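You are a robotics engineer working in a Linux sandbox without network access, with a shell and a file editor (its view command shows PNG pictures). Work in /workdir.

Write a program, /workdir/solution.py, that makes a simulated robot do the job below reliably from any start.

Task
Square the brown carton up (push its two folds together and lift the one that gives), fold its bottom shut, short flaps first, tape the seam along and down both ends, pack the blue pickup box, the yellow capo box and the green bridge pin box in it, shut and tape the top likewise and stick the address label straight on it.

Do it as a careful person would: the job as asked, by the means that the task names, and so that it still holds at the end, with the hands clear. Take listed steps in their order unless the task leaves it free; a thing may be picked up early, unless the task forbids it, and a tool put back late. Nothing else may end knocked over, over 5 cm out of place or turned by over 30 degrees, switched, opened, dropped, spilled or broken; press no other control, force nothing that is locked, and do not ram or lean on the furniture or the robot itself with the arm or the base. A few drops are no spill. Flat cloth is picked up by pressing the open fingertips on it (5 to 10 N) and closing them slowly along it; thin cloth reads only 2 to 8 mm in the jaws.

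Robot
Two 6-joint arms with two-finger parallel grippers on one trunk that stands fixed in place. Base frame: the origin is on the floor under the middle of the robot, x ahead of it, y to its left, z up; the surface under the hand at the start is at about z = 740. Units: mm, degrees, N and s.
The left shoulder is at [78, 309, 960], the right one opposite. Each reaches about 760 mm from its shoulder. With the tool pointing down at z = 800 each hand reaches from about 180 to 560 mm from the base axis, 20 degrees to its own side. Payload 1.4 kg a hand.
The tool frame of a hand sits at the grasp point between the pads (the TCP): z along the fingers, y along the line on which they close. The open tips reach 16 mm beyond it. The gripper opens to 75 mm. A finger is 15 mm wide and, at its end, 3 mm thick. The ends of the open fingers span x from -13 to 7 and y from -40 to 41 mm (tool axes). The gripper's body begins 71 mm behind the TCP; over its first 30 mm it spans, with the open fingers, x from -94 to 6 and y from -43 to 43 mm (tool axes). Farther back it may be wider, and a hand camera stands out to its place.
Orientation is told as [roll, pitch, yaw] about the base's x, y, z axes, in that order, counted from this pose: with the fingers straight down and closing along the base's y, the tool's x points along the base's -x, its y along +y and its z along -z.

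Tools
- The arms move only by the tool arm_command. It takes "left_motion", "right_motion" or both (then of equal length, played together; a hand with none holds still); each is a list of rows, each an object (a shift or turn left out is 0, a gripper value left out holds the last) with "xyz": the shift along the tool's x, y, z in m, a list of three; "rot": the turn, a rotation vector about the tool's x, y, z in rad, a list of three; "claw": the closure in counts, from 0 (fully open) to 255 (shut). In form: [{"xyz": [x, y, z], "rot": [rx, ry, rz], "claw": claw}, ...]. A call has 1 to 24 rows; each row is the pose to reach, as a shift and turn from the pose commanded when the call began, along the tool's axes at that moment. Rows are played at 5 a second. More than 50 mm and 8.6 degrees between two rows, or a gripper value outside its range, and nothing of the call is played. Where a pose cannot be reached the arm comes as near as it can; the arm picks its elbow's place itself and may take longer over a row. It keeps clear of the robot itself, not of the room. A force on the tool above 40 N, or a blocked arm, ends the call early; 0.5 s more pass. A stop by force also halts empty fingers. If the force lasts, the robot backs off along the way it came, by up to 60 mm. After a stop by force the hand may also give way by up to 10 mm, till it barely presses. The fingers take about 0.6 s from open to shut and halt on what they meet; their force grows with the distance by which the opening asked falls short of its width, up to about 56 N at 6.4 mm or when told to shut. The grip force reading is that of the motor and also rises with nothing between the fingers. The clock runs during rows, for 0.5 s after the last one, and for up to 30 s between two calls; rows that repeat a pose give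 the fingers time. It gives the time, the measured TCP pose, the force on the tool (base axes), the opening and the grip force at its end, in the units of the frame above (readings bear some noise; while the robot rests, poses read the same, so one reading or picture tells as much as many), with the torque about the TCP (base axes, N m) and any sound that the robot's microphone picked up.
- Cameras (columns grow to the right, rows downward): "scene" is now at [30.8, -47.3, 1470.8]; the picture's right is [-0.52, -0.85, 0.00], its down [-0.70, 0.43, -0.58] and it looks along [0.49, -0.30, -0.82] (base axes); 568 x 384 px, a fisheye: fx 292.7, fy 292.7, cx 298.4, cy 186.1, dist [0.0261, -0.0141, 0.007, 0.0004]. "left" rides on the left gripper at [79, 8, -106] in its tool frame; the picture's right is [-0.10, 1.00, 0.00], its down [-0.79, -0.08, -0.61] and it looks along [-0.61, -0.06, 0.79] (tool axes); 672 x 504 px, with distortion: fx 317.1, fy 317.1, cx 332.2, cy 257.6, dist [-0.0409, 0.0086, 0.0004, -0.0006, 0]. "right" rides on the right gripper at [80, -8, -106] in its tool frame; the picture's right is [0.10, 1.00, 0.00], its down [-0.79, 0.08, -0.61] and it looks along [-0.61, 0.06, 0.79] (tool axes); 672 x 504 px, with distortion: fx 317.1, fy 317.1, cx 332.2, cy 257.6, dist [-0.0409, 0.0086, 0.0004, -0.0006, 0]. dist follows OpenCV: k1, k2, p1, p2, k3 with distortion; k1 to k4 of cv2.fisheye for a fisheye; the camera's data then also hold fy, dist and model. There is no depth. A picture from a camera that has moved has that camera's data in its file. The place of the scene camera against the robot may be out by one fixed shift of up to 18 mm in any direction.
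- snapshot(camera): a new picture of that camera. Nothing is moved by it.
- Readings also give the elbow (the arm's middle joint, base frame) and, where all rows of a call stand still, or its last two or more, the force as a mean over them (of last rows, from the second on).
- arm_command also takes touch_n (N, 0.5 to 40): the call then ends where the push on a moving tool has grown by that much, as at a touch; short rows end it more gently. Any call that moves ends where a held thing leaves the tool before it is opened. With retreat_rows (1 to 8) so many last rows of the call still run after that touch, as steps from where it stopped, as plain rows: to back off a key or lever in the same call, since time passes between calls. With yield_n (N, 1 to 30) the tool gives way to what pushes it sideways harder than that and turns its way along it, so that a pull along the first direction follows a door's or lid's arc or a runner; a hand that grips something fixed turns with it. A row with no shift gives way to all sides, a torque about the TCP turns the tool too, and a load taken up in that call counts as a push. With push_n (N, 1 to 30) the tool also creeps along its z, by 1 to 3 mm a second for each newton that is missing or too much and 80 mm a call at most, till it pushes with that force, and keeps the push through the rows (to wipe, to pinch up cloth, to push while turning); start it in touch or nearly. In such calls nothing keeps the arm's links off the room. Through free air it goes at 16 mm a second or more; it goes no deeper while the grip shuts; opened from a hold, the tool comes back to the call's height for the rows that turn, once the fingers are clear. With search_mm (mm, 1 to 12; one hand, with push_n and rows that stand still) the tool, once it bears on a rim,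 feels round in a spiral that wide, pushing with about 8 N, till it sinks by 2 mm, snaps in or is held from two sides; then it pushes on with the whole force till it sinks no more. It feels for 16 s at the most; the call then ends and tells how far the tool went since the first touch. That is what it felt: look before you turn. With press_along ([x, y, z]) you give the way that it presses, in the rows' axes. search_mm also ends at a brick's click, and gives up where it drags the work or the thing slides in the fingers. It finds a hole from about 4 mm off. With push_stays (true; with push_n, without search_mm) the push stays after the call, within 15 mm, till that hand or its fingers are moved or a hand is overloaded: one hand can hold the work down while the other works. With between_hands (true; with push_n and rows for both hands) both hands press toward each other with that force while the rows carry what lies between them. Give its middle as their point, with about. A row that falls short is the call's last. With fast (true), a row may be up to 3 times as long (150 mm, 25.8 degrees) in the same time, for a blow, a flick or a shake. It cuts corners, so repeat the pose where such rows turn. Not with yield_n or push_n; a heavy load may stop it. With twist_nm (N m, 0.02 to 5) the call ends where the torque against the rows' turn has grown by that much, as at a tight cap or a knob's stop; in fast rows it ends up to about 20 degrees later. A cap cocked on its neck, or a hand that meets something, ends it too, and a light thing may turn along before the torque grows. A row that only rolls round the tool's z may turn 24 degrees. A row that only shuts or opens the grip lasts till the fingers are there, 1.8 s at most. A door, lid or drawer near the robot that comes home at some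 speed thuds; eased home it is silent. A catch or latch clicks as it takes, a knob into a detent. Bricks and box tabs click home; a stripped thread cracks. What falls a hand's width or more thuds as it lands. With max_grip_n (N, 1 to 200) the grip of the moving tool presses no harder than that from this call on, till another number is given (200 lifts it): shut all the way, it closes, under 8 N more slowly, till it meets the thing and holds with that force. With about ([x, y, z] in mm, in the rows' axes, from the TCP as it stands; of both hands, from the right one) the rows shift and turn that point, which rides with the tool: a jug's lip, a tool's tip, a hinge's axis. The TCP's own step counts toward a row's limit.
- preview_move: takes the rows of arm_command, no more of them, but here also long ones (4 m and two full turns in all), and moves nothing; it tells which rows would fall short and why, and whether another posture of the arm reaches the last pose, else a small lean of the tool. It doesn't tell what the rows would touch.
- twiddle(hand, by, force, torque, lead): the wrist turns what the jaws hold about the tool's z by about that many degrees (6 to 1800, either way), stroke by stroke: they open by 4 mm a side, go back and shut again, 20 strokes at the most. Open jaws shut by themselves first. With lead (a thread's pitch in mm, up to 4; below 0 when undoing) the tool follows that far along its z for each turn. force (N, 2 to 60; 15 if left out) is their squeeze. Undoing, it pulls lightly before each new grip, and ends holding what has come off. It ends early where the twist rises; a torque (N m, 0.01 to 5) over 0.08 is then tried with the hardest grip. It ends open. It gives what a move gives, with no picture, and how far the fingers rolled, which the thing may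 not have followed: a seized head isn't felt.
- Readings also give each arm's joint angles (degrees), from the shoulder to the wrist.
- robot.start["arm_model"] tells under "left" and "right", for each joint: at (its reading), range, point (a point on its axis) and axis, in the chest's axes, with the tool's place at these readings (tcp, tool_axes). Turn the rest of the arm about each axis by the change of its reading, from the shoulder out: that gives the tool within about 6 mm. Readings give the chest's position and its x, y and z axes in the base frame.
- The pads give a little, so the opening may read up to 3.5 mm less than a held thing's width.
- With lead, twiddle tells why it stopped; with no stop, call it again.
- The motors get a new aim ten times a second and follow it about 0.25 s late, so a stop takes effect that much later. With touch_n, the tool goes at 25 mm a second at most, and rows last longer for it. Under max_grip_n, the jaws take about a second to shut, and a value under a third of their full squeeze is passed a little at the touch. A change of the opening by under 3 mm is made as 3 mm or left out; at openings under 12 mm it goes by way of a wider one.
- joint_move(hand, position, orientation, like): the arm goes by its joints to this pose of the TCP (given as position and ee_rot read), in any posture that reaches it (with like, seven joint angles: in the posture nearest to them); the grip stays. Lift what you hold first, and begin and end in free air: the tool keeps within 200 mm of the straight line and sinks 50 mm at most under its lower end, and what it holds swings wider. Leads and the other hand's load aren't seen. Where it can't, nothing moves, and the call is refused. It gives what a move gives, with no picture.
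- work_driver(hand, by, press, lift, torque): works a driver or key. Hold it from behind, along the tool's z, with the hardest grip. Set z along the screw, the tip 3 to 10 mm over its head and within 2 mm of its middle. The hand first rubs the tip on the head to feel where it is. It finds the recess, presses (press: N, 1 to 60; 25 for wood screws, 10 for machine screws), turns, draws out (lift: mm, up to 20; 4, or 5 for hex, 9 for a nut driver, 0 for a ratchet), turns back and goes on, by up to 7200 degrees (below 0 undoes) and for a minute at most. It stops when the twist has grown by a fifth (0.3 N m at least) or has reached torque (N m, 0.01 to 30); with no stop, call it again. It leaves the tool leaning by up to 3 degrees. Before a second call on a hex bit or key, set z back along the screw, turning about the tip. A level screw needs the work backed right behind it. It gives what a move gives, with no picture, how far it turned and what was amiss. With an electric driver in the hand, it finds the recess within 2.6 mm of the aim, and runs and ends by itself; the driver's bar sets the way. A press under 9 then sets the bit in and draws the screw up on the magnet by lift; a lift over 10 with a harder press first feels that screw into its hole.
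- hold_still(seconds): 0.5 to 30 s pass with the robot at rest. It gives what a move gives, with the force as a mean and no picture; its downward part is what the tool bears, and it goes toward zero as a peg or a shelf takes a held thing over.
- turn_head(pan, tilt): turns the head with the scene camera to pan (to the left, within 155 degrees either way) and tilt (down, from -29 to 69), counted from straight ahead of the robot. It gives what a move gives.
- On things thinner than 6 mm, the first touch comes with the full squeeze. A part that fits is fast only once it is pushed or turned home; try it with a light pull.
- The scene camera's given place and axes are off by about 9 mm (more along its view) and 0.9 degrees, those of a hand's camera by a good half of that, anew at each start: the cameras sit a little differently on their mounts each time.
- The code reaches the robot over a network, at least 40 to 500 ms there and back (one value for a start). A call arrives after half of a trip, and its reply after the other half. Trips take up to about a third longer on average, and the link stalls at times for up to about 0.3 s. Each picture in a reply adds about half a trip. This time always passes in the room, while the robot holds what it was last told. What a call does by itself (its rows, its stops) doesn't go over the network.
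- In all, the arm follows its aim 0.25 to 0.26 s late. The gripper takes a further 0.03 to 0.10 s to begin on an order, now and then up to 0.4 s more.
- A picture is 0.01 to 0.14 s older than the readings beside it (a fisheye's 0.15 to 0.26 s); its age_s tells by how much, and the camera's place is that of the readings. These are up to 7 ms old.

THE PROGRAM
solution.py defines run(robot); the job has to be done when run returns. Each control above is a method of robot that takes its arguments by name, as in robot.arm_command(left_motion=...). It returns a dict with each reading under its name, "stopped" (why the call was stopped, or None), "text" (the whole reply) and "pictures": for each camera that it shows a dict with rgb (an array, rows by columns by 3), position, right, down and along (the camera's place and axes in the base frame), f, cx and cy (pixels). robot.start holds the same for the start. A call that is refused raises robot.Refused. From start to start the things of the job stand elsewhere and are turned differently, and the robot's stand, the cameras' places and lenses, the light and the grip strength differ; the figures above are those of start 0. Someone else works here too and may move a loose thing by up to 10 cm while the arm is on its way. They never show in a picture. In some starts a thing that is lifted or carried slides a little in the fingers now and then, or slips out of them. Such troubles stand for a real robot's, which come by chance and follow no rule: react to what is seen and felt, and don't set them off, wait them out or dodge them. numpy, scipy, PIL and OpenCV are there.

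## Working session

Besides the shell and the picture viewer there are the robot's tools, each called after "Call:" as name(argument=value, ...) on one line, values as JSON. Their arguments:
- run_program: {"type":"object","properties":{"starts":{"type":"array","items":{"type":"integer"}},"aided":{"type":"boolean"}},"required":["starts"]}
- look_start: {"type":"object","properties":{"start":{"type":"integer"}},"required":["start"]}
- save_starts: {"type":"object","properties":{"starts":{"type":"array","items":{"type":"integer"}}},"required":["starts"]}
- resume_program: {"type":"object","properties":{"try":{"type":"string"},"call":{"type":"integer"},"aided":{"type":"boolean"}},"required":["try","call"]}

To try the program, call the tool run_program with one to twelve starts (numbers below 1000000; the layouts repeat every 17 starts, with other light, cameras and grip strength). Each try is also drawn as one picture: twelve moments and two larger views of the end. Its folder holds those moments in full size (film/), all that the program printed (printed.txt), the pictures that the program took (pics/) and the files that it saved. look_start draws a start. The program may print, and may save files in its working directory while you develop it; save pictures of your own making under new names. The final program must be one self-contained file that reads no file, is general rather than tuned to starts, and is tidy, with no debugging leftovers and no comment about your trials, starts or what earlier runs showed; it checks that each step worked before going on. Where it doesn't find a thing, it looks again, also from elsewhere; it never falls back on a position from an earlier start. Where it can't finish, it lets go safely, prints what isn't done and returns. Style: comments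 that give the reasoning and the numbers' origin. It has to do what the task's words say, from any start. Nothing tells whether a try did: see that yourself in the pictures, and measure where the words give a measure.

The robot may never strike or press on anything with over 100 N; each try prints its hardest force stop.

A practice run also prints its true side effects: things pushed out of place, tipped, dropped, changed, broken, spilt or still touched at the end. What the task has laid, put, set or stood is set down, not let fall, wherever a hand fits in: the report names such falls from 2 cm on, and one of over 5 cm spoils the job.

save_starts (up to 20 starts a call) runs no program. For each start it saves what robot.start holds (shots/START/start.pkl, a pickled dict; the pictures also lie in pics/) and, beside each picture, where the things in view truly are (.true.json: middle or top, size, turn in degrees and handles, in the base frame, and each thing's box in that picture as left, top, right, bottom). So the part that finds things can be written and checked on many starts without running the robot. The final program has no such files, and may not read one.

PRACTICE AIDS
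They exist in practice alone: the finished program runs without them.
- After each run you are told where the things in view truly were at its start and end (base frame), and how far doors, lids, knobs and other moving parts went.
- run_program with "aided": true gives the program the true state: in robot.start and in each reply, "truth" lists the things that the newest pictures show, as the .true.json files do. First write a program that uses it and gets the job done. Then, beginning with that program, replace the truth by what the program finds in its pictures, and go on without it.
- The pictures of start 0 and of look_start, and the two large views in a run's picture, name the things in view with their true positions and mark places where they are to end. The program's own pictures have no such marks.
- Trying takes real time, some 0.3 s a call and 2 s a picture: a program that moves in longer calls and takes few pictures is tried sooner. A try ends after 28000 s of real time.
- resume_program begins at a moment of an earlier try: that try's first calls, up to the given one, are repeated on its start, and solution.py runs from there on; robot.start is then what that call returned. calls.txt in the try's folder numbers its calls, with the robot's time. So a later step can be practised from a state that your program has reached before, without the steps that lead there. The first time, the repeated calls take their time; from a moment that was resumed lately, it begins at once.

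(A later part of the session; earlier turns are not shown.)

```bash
    def in_hand(s, job, what):
        job.glance(job.right) if what != 'label' else job.glance(job.left, job.right)
        t = s.truth.get('red tape gun'); R = job.right.pose
        if what == 'label' or not s.gauge or not t or t['n'] < s.n - 1: return s.note('  ', s.n, 'in hand', what, s.truth.get('address label') if what == 'label' else '')
        G = Pose(R.p + R.R @ job.held.p, R.R @ job.held.R)
        s.note('  ', s.n, 'in hand', what, 'centre', I((s.at(t['centre']) - G.p) @ G.R - [-141.5, 50.3, 1]), 'handle', I((s.at(t['handles'][0]) - G.p) @ G.R - [-235, 32, 1]), 'tilt', t['tilt'], round(np.degrees(np.arccos(G.R[2, 2]))), 'w', job.right.width)
    def tape(s, views, seen, spots):
        for v, k in zip(views, seen):
            if k.sum() > 4: s.note('      tape', v.name, k.sum(), 'hue sat light', [np.percentile(sample(c.astype(np.float32), v.pixels(spots[k])), (10, 50, 90)).round(2).tolist() for c in v.colours[:2]])
def dumps(o):
    import io
    class P(pickle.Pickler):
        def reducer_override(p, x):
            if type(x).__name__ in ('Job', 'Body', 'Arm', 'Pose', 'Block', 'Carton'): return dict, (), None, None, iter([('__class', type(x).__name__), *x.__dict__.items()])
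            return NotImplemented
    f = io.BytesIO(); P(f).dump(o); return f.getvalue()
def loads(b):
    done = {}
    def conv(x):
        if id(x) in done: return done[id(x)]
        if isinstance(x, dict) and '__class' in x:
            o = done[id(x)] = object.__new__(globals()[x['__class']]); o.__dict__.update({k: conv(v) for k, v in x.items() if k != '__class'}); return o
        if type(x) is dict: return {k: conv(v) for k, v in x.items()}
        if type(x) in (list, tuple): return type(x)(map(conv, x))
        return x
    raw = pickle.loads(b); return conv(raw)
def why(obs,shape,pose):
    points, radii, want = shape.spheres(pose)
    gap = obs.gaps(points)-radii-want
    b,k=np.unravel_index(gap.argmin(),gap.shape)
    o=f'room {shape.arm.room(pose):.0f} q{I(shape.arm.joints_for(pose))} gap {gap.min():.0f} to {b} {I(obs.p[b])} by {I(shape.balls[k]) if k<len(shape.balls) else k-len(shape.balls)}'
    told=shape.spheres(pose,True)[0]; deck=(obs.gaps(told,slice(1,2))[0]-10-radii).min()
    if deck<5: o+=f' deck {deck:.0f}'
    if obs.other:
        for t in (False,True):
            p=shape.spheres(pose,t)[0]; m,r,_=obs.other[t]; d=cdist(p,m)-r-radii[:,None]
            if t: d=np.where(np.maximum(radii[:,None],r)>34,d-40,999)
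            o+=f' other{int(t)} {d.min():.0f}'
    return o
def overlay(scale=2, most=3, pad=25):
    """crops of the last fit: green = matched, red = not; big = rim"""
    outlines, own, ok, sd = DEV.fitted; ims = []; k = 0; order = np.argsort([-len(o.block) for o in outlines])[:most]
    for i, o in enumerate(outlines):
        good = ok[k:k + len(o.block)]; k += len(o.block)
        if i not in order: continue
        lo = np.maximum(o.pixels.min(0) - pad, 0).astype(int); hi = (o.pixels.max(0) + pad).astype(int)
        im = o.view.rgb[lo[1]:hi[1], lo[0]:hi[0]]; s = min(440 / im.shape[1], 330 / im.shape[0]); im = cv2.resize(im, None, fx=s, fy=s, interpolation=cv2.INTER_CUBIC)
        for p, g, r in zip((o.pixels - lo + .5) * s - .5, good, o.rim): cv2.circle(im, tuple((p * 16).astype(int)), 24 if r else 10, (0, 255, 0) if g else (255, 0, 0), -1, cv2.LINE_AA, 4)
        if o.view.arm: im = im[::-1, ::-1]
        t = np.zeros((330, 440, 3), np.uint8); t[:im.shape[0], :im.shape[1]] = im[:330, :440]; ims.append(t)
    return np.hstack(ims + [np.zeros((330, 440, 3), np.uint8)] * (most - len(ims)))[..., ::-1]
RESUME = None
DEV = Dev()
def dev_job(robot):
    robot = DEV.hook(robot)
    if RESUME:
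        d = loads(base64.b64decode(RESUME[1])); job = DEV.job = d['job']; DEV.n, DEV.gauge, DEV.seen = RESUME[0], d['gauge'], d['seen']
        job.body.robot = robot; job.body.take(robot.start)
    else:
        job = DEV.job = Job(robot); job.survey()
    return job
def dev_run(robot, stop_at=None):
    DEV.stop_at = stop_at
    try:
        job = dev_job(robot); left = job.work(); DEV.note('END', left, DEV.n, round(time.time() - DEV.t0), 'clock', job.body.reply['clock']); print('END', left)
        t = DEV.truth.get('address label')
        if t and DEV.gauge: DEV.note('label', I((DEV.at(t['centre']) - job.carton.middle) @ job.carton.R), 'yaw', t['yaw'] - yaw_of(job.carton.R), t['tilt'], t['size'])
    except SystemExit: DEV.note('END stop')
    except Exception: DEV.note('END crash', traceback.format_exc()); print('crash')
E
cat > dev/off.py <<'E'
# offline helper: from off import *  (library + loaders of saved pictures)
import glob,sys
exec(''.join(open(f).read() for f in sorted(glob.glob('/workdir/src/*.py')))+open('/workdir/dev/devlib.py').read())
class Fake:
    def __init__(s,reply): s.start=dict(reply,text='')
def recs(run): return [pickle.load(open(f,'rb')) for f in sorted(glob.glob(f'/workdir/runs/{run}/p[0-9]*.pkl'))]
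def view_of(d,b=None,cal=False):
    b=b or Body(Fake(d['reply'])); b.take(dict(d['reply'],text=''))
    if cal:
        for a,c in zip(b.arms,d['cal'][0]): a.offset,a.shift,a.camera=c
        b.head=d['cal'][1]
    p=dict(d['pic']); p['rgb']=cv2.imdecode(p['rgb'],1); return View(p,b,d['cam'])
def shot(run,*ns):
    """job (as it was at the first of these snapshots) and views; sets the truth"""
    views=[]; job=None; DEV.truth={}
    for n in ns:
        d=pickle.load(open(glob.glob(f'/workdir/runs/{run}/q{n:04d}.pkl')[0],'rb')); st=loads(d['state']); job=job or st['job']; DEV.gauge=st['gauge']; DEV.seen=st['seen']; DEV.n=n
        DEV.eat(d); p=dict(d['pic']); p['rgb']=cv2.imdecode(p['rgb'],1); views.append(View(p,st['job'].body,d['cam']))
    return job,views
class Dry:
    """a robot that goes exactly where it is told"""
    class Refused(Exception): pass
    def __init__(s,reply):
        s.start=s.r=dict(reply,stopped=None,text='',pictures={}); s.rows=0
        s.pose={h:Pose(reply[h+'_position'],rpy(*reply[h+'_ee_rot'])) for h in('left','right')}
    def arm_command(s,**k):
        s.r=dict(s.r)
        for h in s.pose:
            if h+'_motion' in k:
                m=k[h+'_motion'][-1]; n=len(k[h+'_motion'])
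                if 'claw' in m: s.r[h+'_grip_width']=75*(1-m['claw']/255)
        s.rows+=n; return s.r
def survey(n): return f'030_start{n}' if n in (0,1,2,3,4,5,10,11) else f'064_start{n}'
def layout(n): return pickle.load(open(f'/workdir/runs/{survey(n)}/truth.pkl','rb'))
_cal={}
def surveyed(n):
    """body and calibrated survey views of layout n"""
    if not _cal: [_cal.update(pickle.load(open(f'/workdir/tmp/cal{k}.pkl','rb'))) for k in (0,1)]
    rs=recs(survey(n)); b=Body(Fake(rs[0]['reply'])); views=[view_of(dict(d,cal=_cal[n]['cal']),b,True) for d in rs]
    for v,(p,R) in zip(views,_cal[n]['poses']): v.p,v.R=p,R
    return b,views,_cal[n]['spots']
def make_dry(job):
    """turns a job into one with an ideal robot and ideal sight"""
    job.body.robot=Dry(job.body.reply); job.body.adrift=False
    def moved(b,paths):
        for a in b.arms: a.q=a.joints_for(a.goal)
    def watch(thoroughly=False):
        job.travel({a:lookout(a) for a in job.body.arms},exact=False); job.carton,job.expected=job.expected or job.carton,None; return []
    def seize(arm,what,least,most,**o): job.body.grip({arm:(least+most)/2})
    def approach(poses,widths,recheck=None): job.travel(poses(),widths,exact=False)
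    DEV.moved=moved; job.watch=watch; job.seize=seize; job.approach=approach; job.glance=lambda *a:[]; job.body.look=lambda c:None; job.body.settle=lambda *a,**k:None
    DEV.in_hand=DEV.watched=DEV.rolled=lambda *a:None; DEV.pack=lambda j:None
    globals().update(tape_shown=lambda *a:[1],shows_inside=lambda *a:True)
    return job
E
cat > dev/b.py <<'E'
# b.py [run call] [< experiment] : build solution.py from src/*.py + dev hooks + the experiment on stdin (default: the whole job)
import sys,pickle,glob,base64
lib=''.join(open(f).read() for f in sorted(glob.glob('/workdir/src/*.py')))+open('/workdir/dev/devlib.py').read()
if len(sys.argv)>2:
    h=pickle.load(open(glob.glob(f'/workdir/runs/{sys.argv[1]}/states.pkl')[0],'rb')); n=int(sys.argv[2])
    lib=lib.replace('RESUME = None',f'RESUME = ({n}, {base64.b64encode(h[n][1])!r})')
exp='' if sys.stdin.isatty() else sys.stdin.read()
open('/workdir/solution.py','w').write(lib+(exp or 'def run(robot): dev_run(robot)\n'))
E
cat > tmp/mkjobs.py <<'E'
# jobs as they are after the survey, for dry runs
from off import *
DEV.note=lambda *a:None
for n in map(int,sys.argv[1:]):
    b,views,spots=surveyed(n); job=Job(Fake(b.reply)); job.body=b; job.left,job.right=b.arms; b.start_afresh(); views=views[:-1]; t0=time.time()
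    job.carton=Carton([400,-150,TABLE+CARD],rot_z(-90),2); ok=job.update(views,guess=True)
    dz=(np.median([x.p[2]-x.half[2] for x in job.boxes.values()]+[job.carton.lowest-1])-TABLE)*Z
    for v in views: v.p=v.p-dz
    job.update(views); job.leaflet=find_leaflet(spots-dz,views); job.front,job.border=find_station(views,job.things())
    print(n,ok,brief(job.carton),len(job.boxes),bool(job.gun),bool(job.label),job.front,job.border,round(time.time()-t0),flush=True)
    open(f'/workdir/tmp/job{n}.pkl','wb').write(DEV.pack(job))
E
export OMP_NUM_THREADS=1 OPENBLAS_NUM_THREADS=1; (dev/py tmp/mkjobs.py 0 2 4 6 8 10 12 14 16 > tmp/o1 2>&1 &  dev/py tmp/mkjobs.py 1 3 5 7 9 11 13 15 > tmp/o2 2>&1; wait); cat tmp/o1 tmp/o2
```

```text
0 True [340 -217 748] y-73 r0 sq2  3 True True 193.0 155.0 20
2 True [421 -169 748] y-89 r0 sq2  3 True True 298.0 255.0 19
4 True [367 -97 748] y-89 r0 sq2  3 True True 233.0 310.0 20
6 True [496 -182 748] y-91 r0 sq3  3 True True 238.0 205.0 19
8 True [325 -312 749] y-78 r0 sq2  3 True True 123.0 115.0 20
10 True [505 -233 748] y-113 r0 sq3  3 True True 343.0 100.0 20
12 True [445 -143 748] y-80 r0 sq2  3 True True 293.0 260.0 19
14 True [348 -257 748] y-90 r0 sq2  3 True True 228.0 160.0 19
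16 True [465 -162 748] y-79 r0 sq2  3 True True 288.0 255.0 20
1 True [358 -283 747] y-93 r0 sq2  3 True True 138.0 160.0 19
3 True [374 -162 747] y-76 r0 sq2  3 True True 153.0 270.0 20
5 True [355 -88 748] y-80 r0 sq2  3 True True 188.0 255.0 20
7 True [530 -249 747] y-90 r0 sq1  3 True True 353.0 160.0 19
9 True [292 -270 748] y-92 r0 sq3  3 True True 133.0 160.0 19
11 True [388 -236 748] y-86 r0 sq2  3 True True 188.0 205.0 20
13 True [404 -229 747] y-91 r0 sq2  3 True True 288.0 205.0 20
15 True [461 -198 747] y-87 r0 sq1  3 True True 283.0 160.0 21
```

```bash
cd /workdir; ls; wc -l src/*.py dev/*
```

```text
dev
pics
runs
shots
solution.py
src
src_old
start0
tmp
   369 src/a_core.py
   290 src/b_view.py
   175 src/c_plan.py
   165 src/c_sight.py
    99 src/d_carton.py
    47 src/d_gun.py
   179 src/d_things.py
   202 src/e_bench.py
   352 src/f_carton.py
   222 src/g_tape.py
   204 src/h_pack.py
   100 src/i_run.py
     8 dev/b.py
    11 dev/crop.py
   162 dev/devlib.py
    20 dev/dry.py
    21 dev/kin.py
     3 dev/l.sh
     3 dev/lg.sh
   196 dev/lib0.py
   199 dev/lib1.py
     7 dev/mk.py
    13 dev/mont.py
    54 dev/off.py
     2 dev/py
     3 dev/short.sh
  3106 total
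```

```bash
cd /workdir; cat src/a_core.py
```

```text
import collections
import functools
import itertools
import pickle  #dev

import cv2
import numpy as np
from scipy.optimize import least_squares
from scipy.spatial.distance import cdist
from scipy.spatial.transform import Rotation

X, Y, Z = np.eye(3)
NONE = np.zeros(3)
TABLE = 740.0


class Trouble(Exception):
    """A step did not come off, and going on would do harm."""


class Unreachable(Trouble):
    """No posture of the arm can do a step from where the things are."""


# ---------------------------------------------------------------- geometry

def unit(v):
    return np.asarray(v, float) / np.linalg.norm(v)


def cosd(a):
    return np.cos(np.radians(a))


def sind(a):
    return np.sin(np.radians(a))


def atan2d(y, x):
    return np.degrees(np.arctan2(y, x))


def wrap(a, period=360):
    return (a + period / 2) % period - period / 2


def rot_x(a):
    c, s = cosd(a), sind(a)
    return np.array([[1, 0, 0], [0, c, -s], [0, s, c]])


def rot_y(a):
    c, s = cosd(a), sind(a)
    return np.array([[c, 0, s], [0, 1, 0], [-s, 0, c]])


def rot_z(a):
    c, s = cosd(a), sind(a)
    return np.array([[c, -s, 0], [s, c, 0], [0, 0, 1]])


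def turn(vector):
    """The rotation about a vector by its length in degrees."""
    return cv2.Rodrigues(np.radians(np.asarray(vector, float)))[0]


def turn_of(R):
    return np.degrees(Rotation.from_matrix(R).as_rotvec())


def rpy(roll, pitch, yaw):
    """Tool axes for the robot's roll, pitch and yaw (all 0: fingers down)."""
    return rot_z(yaw) @ rot_y(pitch) @ rot_x(roll) @ np.diag([-1.0, 1.0, -1.0])


def axes(z, x):
    """Axes with this z, and with x as near the given one as can be."""
    z = unit(z)
    x = unit(x - z * (z @ x))
    return np.column_stack([x, np.cross(z, x), z])


def cross_matrix(v):
    return np.cross(np.eye(3), v[..., None, :])


# -------------------------------------------------------------------- arms

# Lengths in mm, from robot.start["arm_model"] and matched to the pose readings.
UPPER_ARM, FOREARM, WRIST_LINK = 264.0, np.array([245.0, 0, 60]), 74.0
WRIST_TO_TCP = np.array([44.0, 0, 166.3])           # in tool axes
TOOL_IN_WRIST = np.array([[0, 0, 1.0], [0, 1, 0], [-1, 0, 0]])
JOINT_LOW = np.array([-148, -88, 2, -88, 2, -118.0])
JOINT_HIGH = np.array([173, 118, 175, 88, 178, 118.0])
JOINT_LOW[2] = 20       # the elbow is straight at 14 degrees, and near there the arm is hard to steer
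# The joints are springs (N m/rad: torque read over lag) with dry friction, which leaves
# each of them short of its aim by this many degrees.
JOINT_SPRING = np.array([80, 80, 80, 10, 10, 10.0])
JOINT_STICK = np.array([0.2, 0.62, 0.56, 0.42, 0.48, 0.36])
MOST_LEAD = 110.0   # an arm that stays about 120 mm short of its command counts as blocked
TIP = 16.0          # the fingertips reach so far beyond the TCP
OPEN = 75.0


class Pose:
    """A place of the tool, with what it is to exert there: a force (N) and a moment (N m)."""

    def __init__(self, p, R, force=NONE, moment=NONE):
        self.p, self.R = np.array(p, float), R
        self.force, self.moment = np.array(force, float), np.array(moment, float)

    def shifted(self, by):
        return Pose(self.p + by, self.R, self.force, self.moment)

    def pushing(self, force, at=None):
        """The same place with one more force, which acts at the given point."""
        lever = NONE if at is None else (at - self.p) / 1000
        return Pose(self.p, self.R, self.force + force, self.moment + np.cross(lever, force))

    def toward(self, other, t):
        R = self.R @ turn(t * turn_of(self.R.T @ other.R))
        return Pose(self.p + t * (other.p - self.p), R, self.force + t * (other.force - self.force),
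                    self.moment + t * (other.moment - self.moment))

    def apart(self, other):
        return np.linalg.norm(other.p - self.p), np.linalg.norm(turn_of(self.R.T @ other.R))


def tip_at(point, R):
    return Pose(point - TIP * R[:, 2], R)


class Arm:
    """One arm: its geometry, its errors as calibrated, and what it was last told."""

    def __init__(self, name):
        self.name, self.side = name, 1 if name == "right" else -1
        self.base = np.array([60.0, -300 * self.side, 960])
        self.offset, self.shift = np.zeros(6), np.zeros(3)      # true = read + these
        self.camera = None                  # the hand camera's place and axes in the tool frame
        self.q = self.width = None          # joints and opening as read
        self.told = None                    # the commanded pose, from which the rows count
        self.goal = None                    # where the tool is meant to be, truly
        self.heading, self.trim = np.zeros(6), np.zeros(6)
        self.load = None                    # balls (x, y, z, radius) round what the hand carries
        self.weight, self.weight_at = 0.0, NONE     # its weight (N), and where that acts, in the tool frame

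    def chain(self, q):
        """Points on the six joint axes, the axes, and the tool's pose, for ideal joints."""
        R = rot_z(self.side * q[0])
        points, along = [self.base, self.base + 20 * R[:, 0]], [self.side * Z, R[:, 1]]
        for angle, link in ((q[1], UPPER_ARM * Z), (q[2] - 90, FOREARM), (q[3], WRIST_LINK * X)):
            R = R @ rot_y(angle)
            points.append(points[-1] + R @ link)
            along.append(R[:, 1])
        along[-1] = -self.side * R[:, 2]
        R = R @ rot_z(-self.side * (q[4] - 90))
        points.append(points[-1])
        along.append(self.side * R[:, 0])
        R = R @ rot_x(self.side * q[5]) @ TOOL_IN_WRIST
        return np.array(points), np.array(along), Pose(points[-1] + R @ WRIST_TO_TCP, R)

    def solve(self, p, R):
        """Ideal joints for a pose, elbow up; far outside the limits where it is out of reach."""
        wrist = p - R @ WRIST_TO_TCP - self.base
        yaw = atan2d(wrist[1], wrist[0])
        M = rot_z(-yaw) @ R @ TOOL_IN_WRIST.T
        swing, dip = np.degrees(np.arcsin(np.clip(M[1, 0], -1, 1))), atan2d(-M[2, 0], M[0, 0])
        M = rot_z(-swing) @ rot_y(-dip) @ M
        out = np.hypot(wrist[0], wrist[1]) - 20 - WRIST_LINK * cosd(dip)
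        up = wrist[2] + WRIST_LINK * sind(dip)
        span = np.hypot(out, up)
        cosine = (UPPER_ARM ** 2 + span ** 2 - FOREARM @ FOREARM) / (2 * UPPER_ARM * span)
        if abs(cosine) > 1:
            return JOINT_HIGH + 30 + 100 * (abs(cosine) - 1)
        shoulder = 90 - atan2d(up, out) - np.degrees(np.arccos(cosine))
        forearm = atan2d(FOREARM[2], FOREARM[0]) - atan2d(up - UPPER_ARM * cosd(shoulder),
                                                          out - UPPER_ARM * sind(shoulder))
        return np.array([self.side * yaw, shoulder, forearm - shoulder + 90, dip - forearm,
                         90 - self.side * swing, self.side * atan2d(M[2, 1], M[1, 1])])

    def pose_at(self, q):
        """The tool's true pose where the joints read q."""
        return self.chain(q + self.offset)[2].shifted(self.shift)

    def joints_for(self, pose):
        """What the joints read when the tool is truly at this pose."""
        return self.solve(pose.p - self.shift, pose.R) - self.offset

    @property
    def pose(self):
        return self.pose_at(self.q)

    def jacobian(self, q):
        points, along, tool = self.chain(q)
        return np.hstack([np.cross(along, (tool.p - points) / 1000), along]).T

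    def wind_up(self, pose, q):
        """How far the joints must be told beyond q for their springs to bear the load and exert the pose's push."""
        if self.weight:
            pose = pose.pushing(self.weight * Z, pose.p + pose.R @ self.weight_at)
        if not (pose.force.any() or pose.moment.any()):
            return np.zeros(6)
        jacobian = self.jacobian(q)
        wound = jacobian.T @ np.r_[pose.force, pose.moment] / JOINT_SPRING
        return np.degrees(wound) * min(1, MOST_LEAD / (1e-9 + 1000 * np.linalg.norm(jacobian[:3] @ wound)))

    def force_at(self, point):
        """The force that the tool exerts at a point, from how far the joints lag behind their command."""
        idle = self.wind_up(self.pose, self.q)
        lag = self.solve(self.told.p, self.told.R) - self.q - JOINT_STICK * self.heading - self.trim - idle
        per_newton = np.column_stack([self.wind_up(self.pose.pushing(axis, point), self.q) - idle for axis in np.eye(3)])
        return np.linalg.lstsq(per_newton / JOINT_STICK[:, None], lag / JOINT_STICK, rcond=None)[0]

    def room(self, pose):
        """Degrees left to the nearest joint limit, at the pose and at the command for it."""
        q = self.joints_for(pose)
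        both = np.array([q, q + self.wind_up(pose, q)])
        return min((both - JOINT_LOW).min(), (JOINT_HIGH - both).min())

    def command_for(self, pose):
        """The pose to command so that the tool comes to this one, with its load and friction."""
        q = self.joints_for(pose)
        step = q - self.joints_for(self.goal)
        self.heading = np.clip(self.heading + step / 0.15, -1, 1)
        self.goal = pose
        q = q + self.wind_up(pose, q) + JOINT_STICK * self.heading + self.trim
        return self.chain(np.clip(q, JOINT_LOW + 0.3, JOINT_HIGH - 0.3))[2]

    def line(self, poses, speed, spin=35.0):
        """Rows from the present goal straight through the poses, at so many mm and degrees a second."""
        rows, last = [], self.goal
        for pose in poses:
            mm, degrees = last.apart(pose)
            newtons = np.linalg.norm(pose.force - last.force)
            n = int(np.ceil(max(5 * mm / speed, 5 * degrees / spin, newtons / 2.5, 1e-6)))
            rows += [last.toward(pose, (i + 1) / n) for i in range(n)]
            last = pose
        return rows

    def swing(self, first, last, step=38.0, angle=7.0):
        """Rows from one pose to another with all joints turning evenly."""
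        a, b = self.joints_for(first), self.joints_for(last)
        probe = [self.pose_at(a + (b - a) * t) for t in np.linspace(0, 1, 9)]
        gaps = np.array([p.apart(q) for p, q in zip(probe, probe[1:])]).max(0)
        n = int(np.ceil(8 * max(gaps[0] / step, gaps[1] / angle, 1e-6)))
        rows = []
        for t in np.arange(1, n + 1) / n:
            at, load = self.pose_at(a + (b - a) * t), first.toward(last, t)
            rows.append(Pose(at.p, at.R, load.force, load.moment))
        return rows


def claw(width):
    return int(np.clip(round(255 * (1 - width / OPEN)), 0, 255))


class Body:
    """The robot, moved in true poses."""

    def __init__(self, robot):
        self.robot = robot
        self.left, self.right = self.arms = Arm("left"), Arm("right")
        self.head = (NONE, np.eye(3))       # the scene camera's error, in its own axes
        self.greys = {}                     # each camera's colour cast and brightness
        self.heard = []
        self.take(robot.start)
        self.start_afresh()
        self.adrift = False                 # whether the commanded poses are known only roughly

    def take(self, reply):
        self.reply = reply
        for arm in self.arms:
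            read = Pose(reply[arm.name + "_position"], rpy(*reply[arm.name + "_ee_rot"]))
            arm.q, arm.width = arm.solve(read.p, read.R), reply[arm.name + "_grip_width"]
        for line in reply["text"].splitlines():
            if line.startswith("heard: "):
                self.heard += line[7:].split(", ")

    def start_afresh(self):
        """At the start and after any stop, both arms count their rows from where they are read."""
        self.adrift = True
        for arm in self.arms:
            arm.told, arm.goal = arm.chain(arm.q)[2], arm.pose
            arm.heading, arm.trim = np.zeros(6), np.zeros(6)

    def pin_down(self):
        """Makes the commanded poses certain again by giving them outright; for hands in free air."""
        for arm in self.arms if self.adrift else ():
            position, angles = self.reply[arm.name + "_position"], self.reply[arm.name + "_ee_rot"]
            self.take(self.robot.joint_move(hand=arm.name, position=list(position), orientation=list(angles),
                                            like=list(self.reply[arm.name + "_joint angles"])))
            DEV.note('pinned', arm.name, arm.told.p - position, arm.chain(arm.q)[2].p - position)  #dev
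            arm.told, arm.goal = Pose(position, rpy(*angles)), arm.pose
        self.adrift = False

    def play(self, paths, widths=None, **options):
        """Plays a list of poses for each arm, together."""
        for arm, path in paths.items():
            if min(arm.room(pose) for pose in path) < -2:
                DEV.note('dry', 'unreachable', [(i, len(path), p.p, arm.joints_for(p).round()) for i, p in enumerate(path) if arm.room(p) < -2][::3])  #dev
                raise Unreachable(f"the {arm.name} arm cannot reach")
        aims = [{arm: arm.command_for(path[min(i, len(path) - 1)]) for arm, path in paths.items()}
                for i in range(max(map(len, paths.values())))]
        while aims:
            aims = self.send(aims, widths or {}, options)

    def send(self, aims, widths, options):
        """Makes one call toward the aims, which are poses to command, and returns those that are left."""
        last, motions = {arm: arm.told for arm in aims[0]}, collections.defaultdict(list)
        for _ in range(24):
            mm, degrees = np.max([last[arm].apart(aim) for arm, aim in aims[0].items()], 0)
            parts = int(max(mm / 48, degrees / 8.3)) + 1        # a row may be 50 mm and 8.6 degrees
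            last = {arm: last[arm].toward(aim, 1 / parts) for arm, aim in aims[0].items()}
            for arm, pose in last.items():
                motions[arm.name + "_motion"].append(
                    {"xyz": (arm.told.R.T @ (pose.p - arm.told.p) / 1000).tolist(),
                     "rot": np.radians(turn_of(arm.told.R.T @ pose.R)).tolist(),
                     **({"claw": claw(widths[arm])} if arm in widths else {})})
            aims = aims[parts == 1:]
            if not aims:
                break
        self.take(self.robot.arm_command(**motions, **options))
        for arm, pose in last.items():
            arm.told = pose
        DEV.moved(self, last)  #dev
        stopped = self.reply["stopped"]
        if stopped and "left the tool" in stopped and all(arm.load is None for arm in last):
            # A flap has slid from between the fingers, which does no harm.
            wanted, self.adrift = {arm: arm.told for arm in self.arms}, True
            for arm in self.arms:
                arm.told = arm.chain(arm.q)[2]
            return [wanted] + [{**wanted, **aim} for aim in aims]
        if stopped or "out of reach" in self.reply["text"]:
            self.start_afresh()
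            for arm in () if stopped else self.arms:
                # The command is now some way short of a row. The motors' torque tells about where.
                wrench = np.r_[self.reply[arm.name + "_contact_force"], self.reply[arm.name + "_wrist_torque"]]
                arm.told = arm.chain(arm.q - np.degrees(arm.jacobian(arm.q).T @ wrench / JOINT_SPRING))[2]
            raise Trouble(stopped or "an arm fell short")
        return aims

    def move(self, goals, speed=150.0, spin=35.0, widths=None, **options):
        """Moves arms in straight lines, each to a pose or through a list of them."""
        paths = {arm: arm.line(goal if isinstance(goal, list) else [goal], speed, spin)
                 for arm, goal in goals.items()}
        self.play(paths, widths, **options)

    def settle(self, *arms, within=1.2):
        """Takes out what the joints still lack of their goals; for tools that touch nothing."""
        for attempt in range(5):
            off = [arm for arm in arms if max(np.array(arm.pose.apart(arm.goal)) * [1, 2]) > within]
            if not off:
                break
            for arm in off if attempt else ():      # the first time, they may only be late
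                error = arm.joints_for(arm.goal) - arm.q
                worth = abs(error) > 0.08
                # A joint that overshot has to cross its whole friction band first.
                arm.trim += worth * error * np.where(error * arm.heading > 0, 1.0, 0.4)
                arm.heading = np.where(worth, np.sign(error), arm.heading)
            self.play({arm: [arm.goal] * 2 for arm in off})

    def grip(self, widths, **options):
        self.play({arm: [arm.goal] * 4 for arm in widths}, widths, **options)

    def look(self, camera):
        picture = self.robot.snapshot(camera=camera)
        DEV.looked(self, camera, picture)  #dev
        return View(picture["pictures"][camera], self, camera)
```

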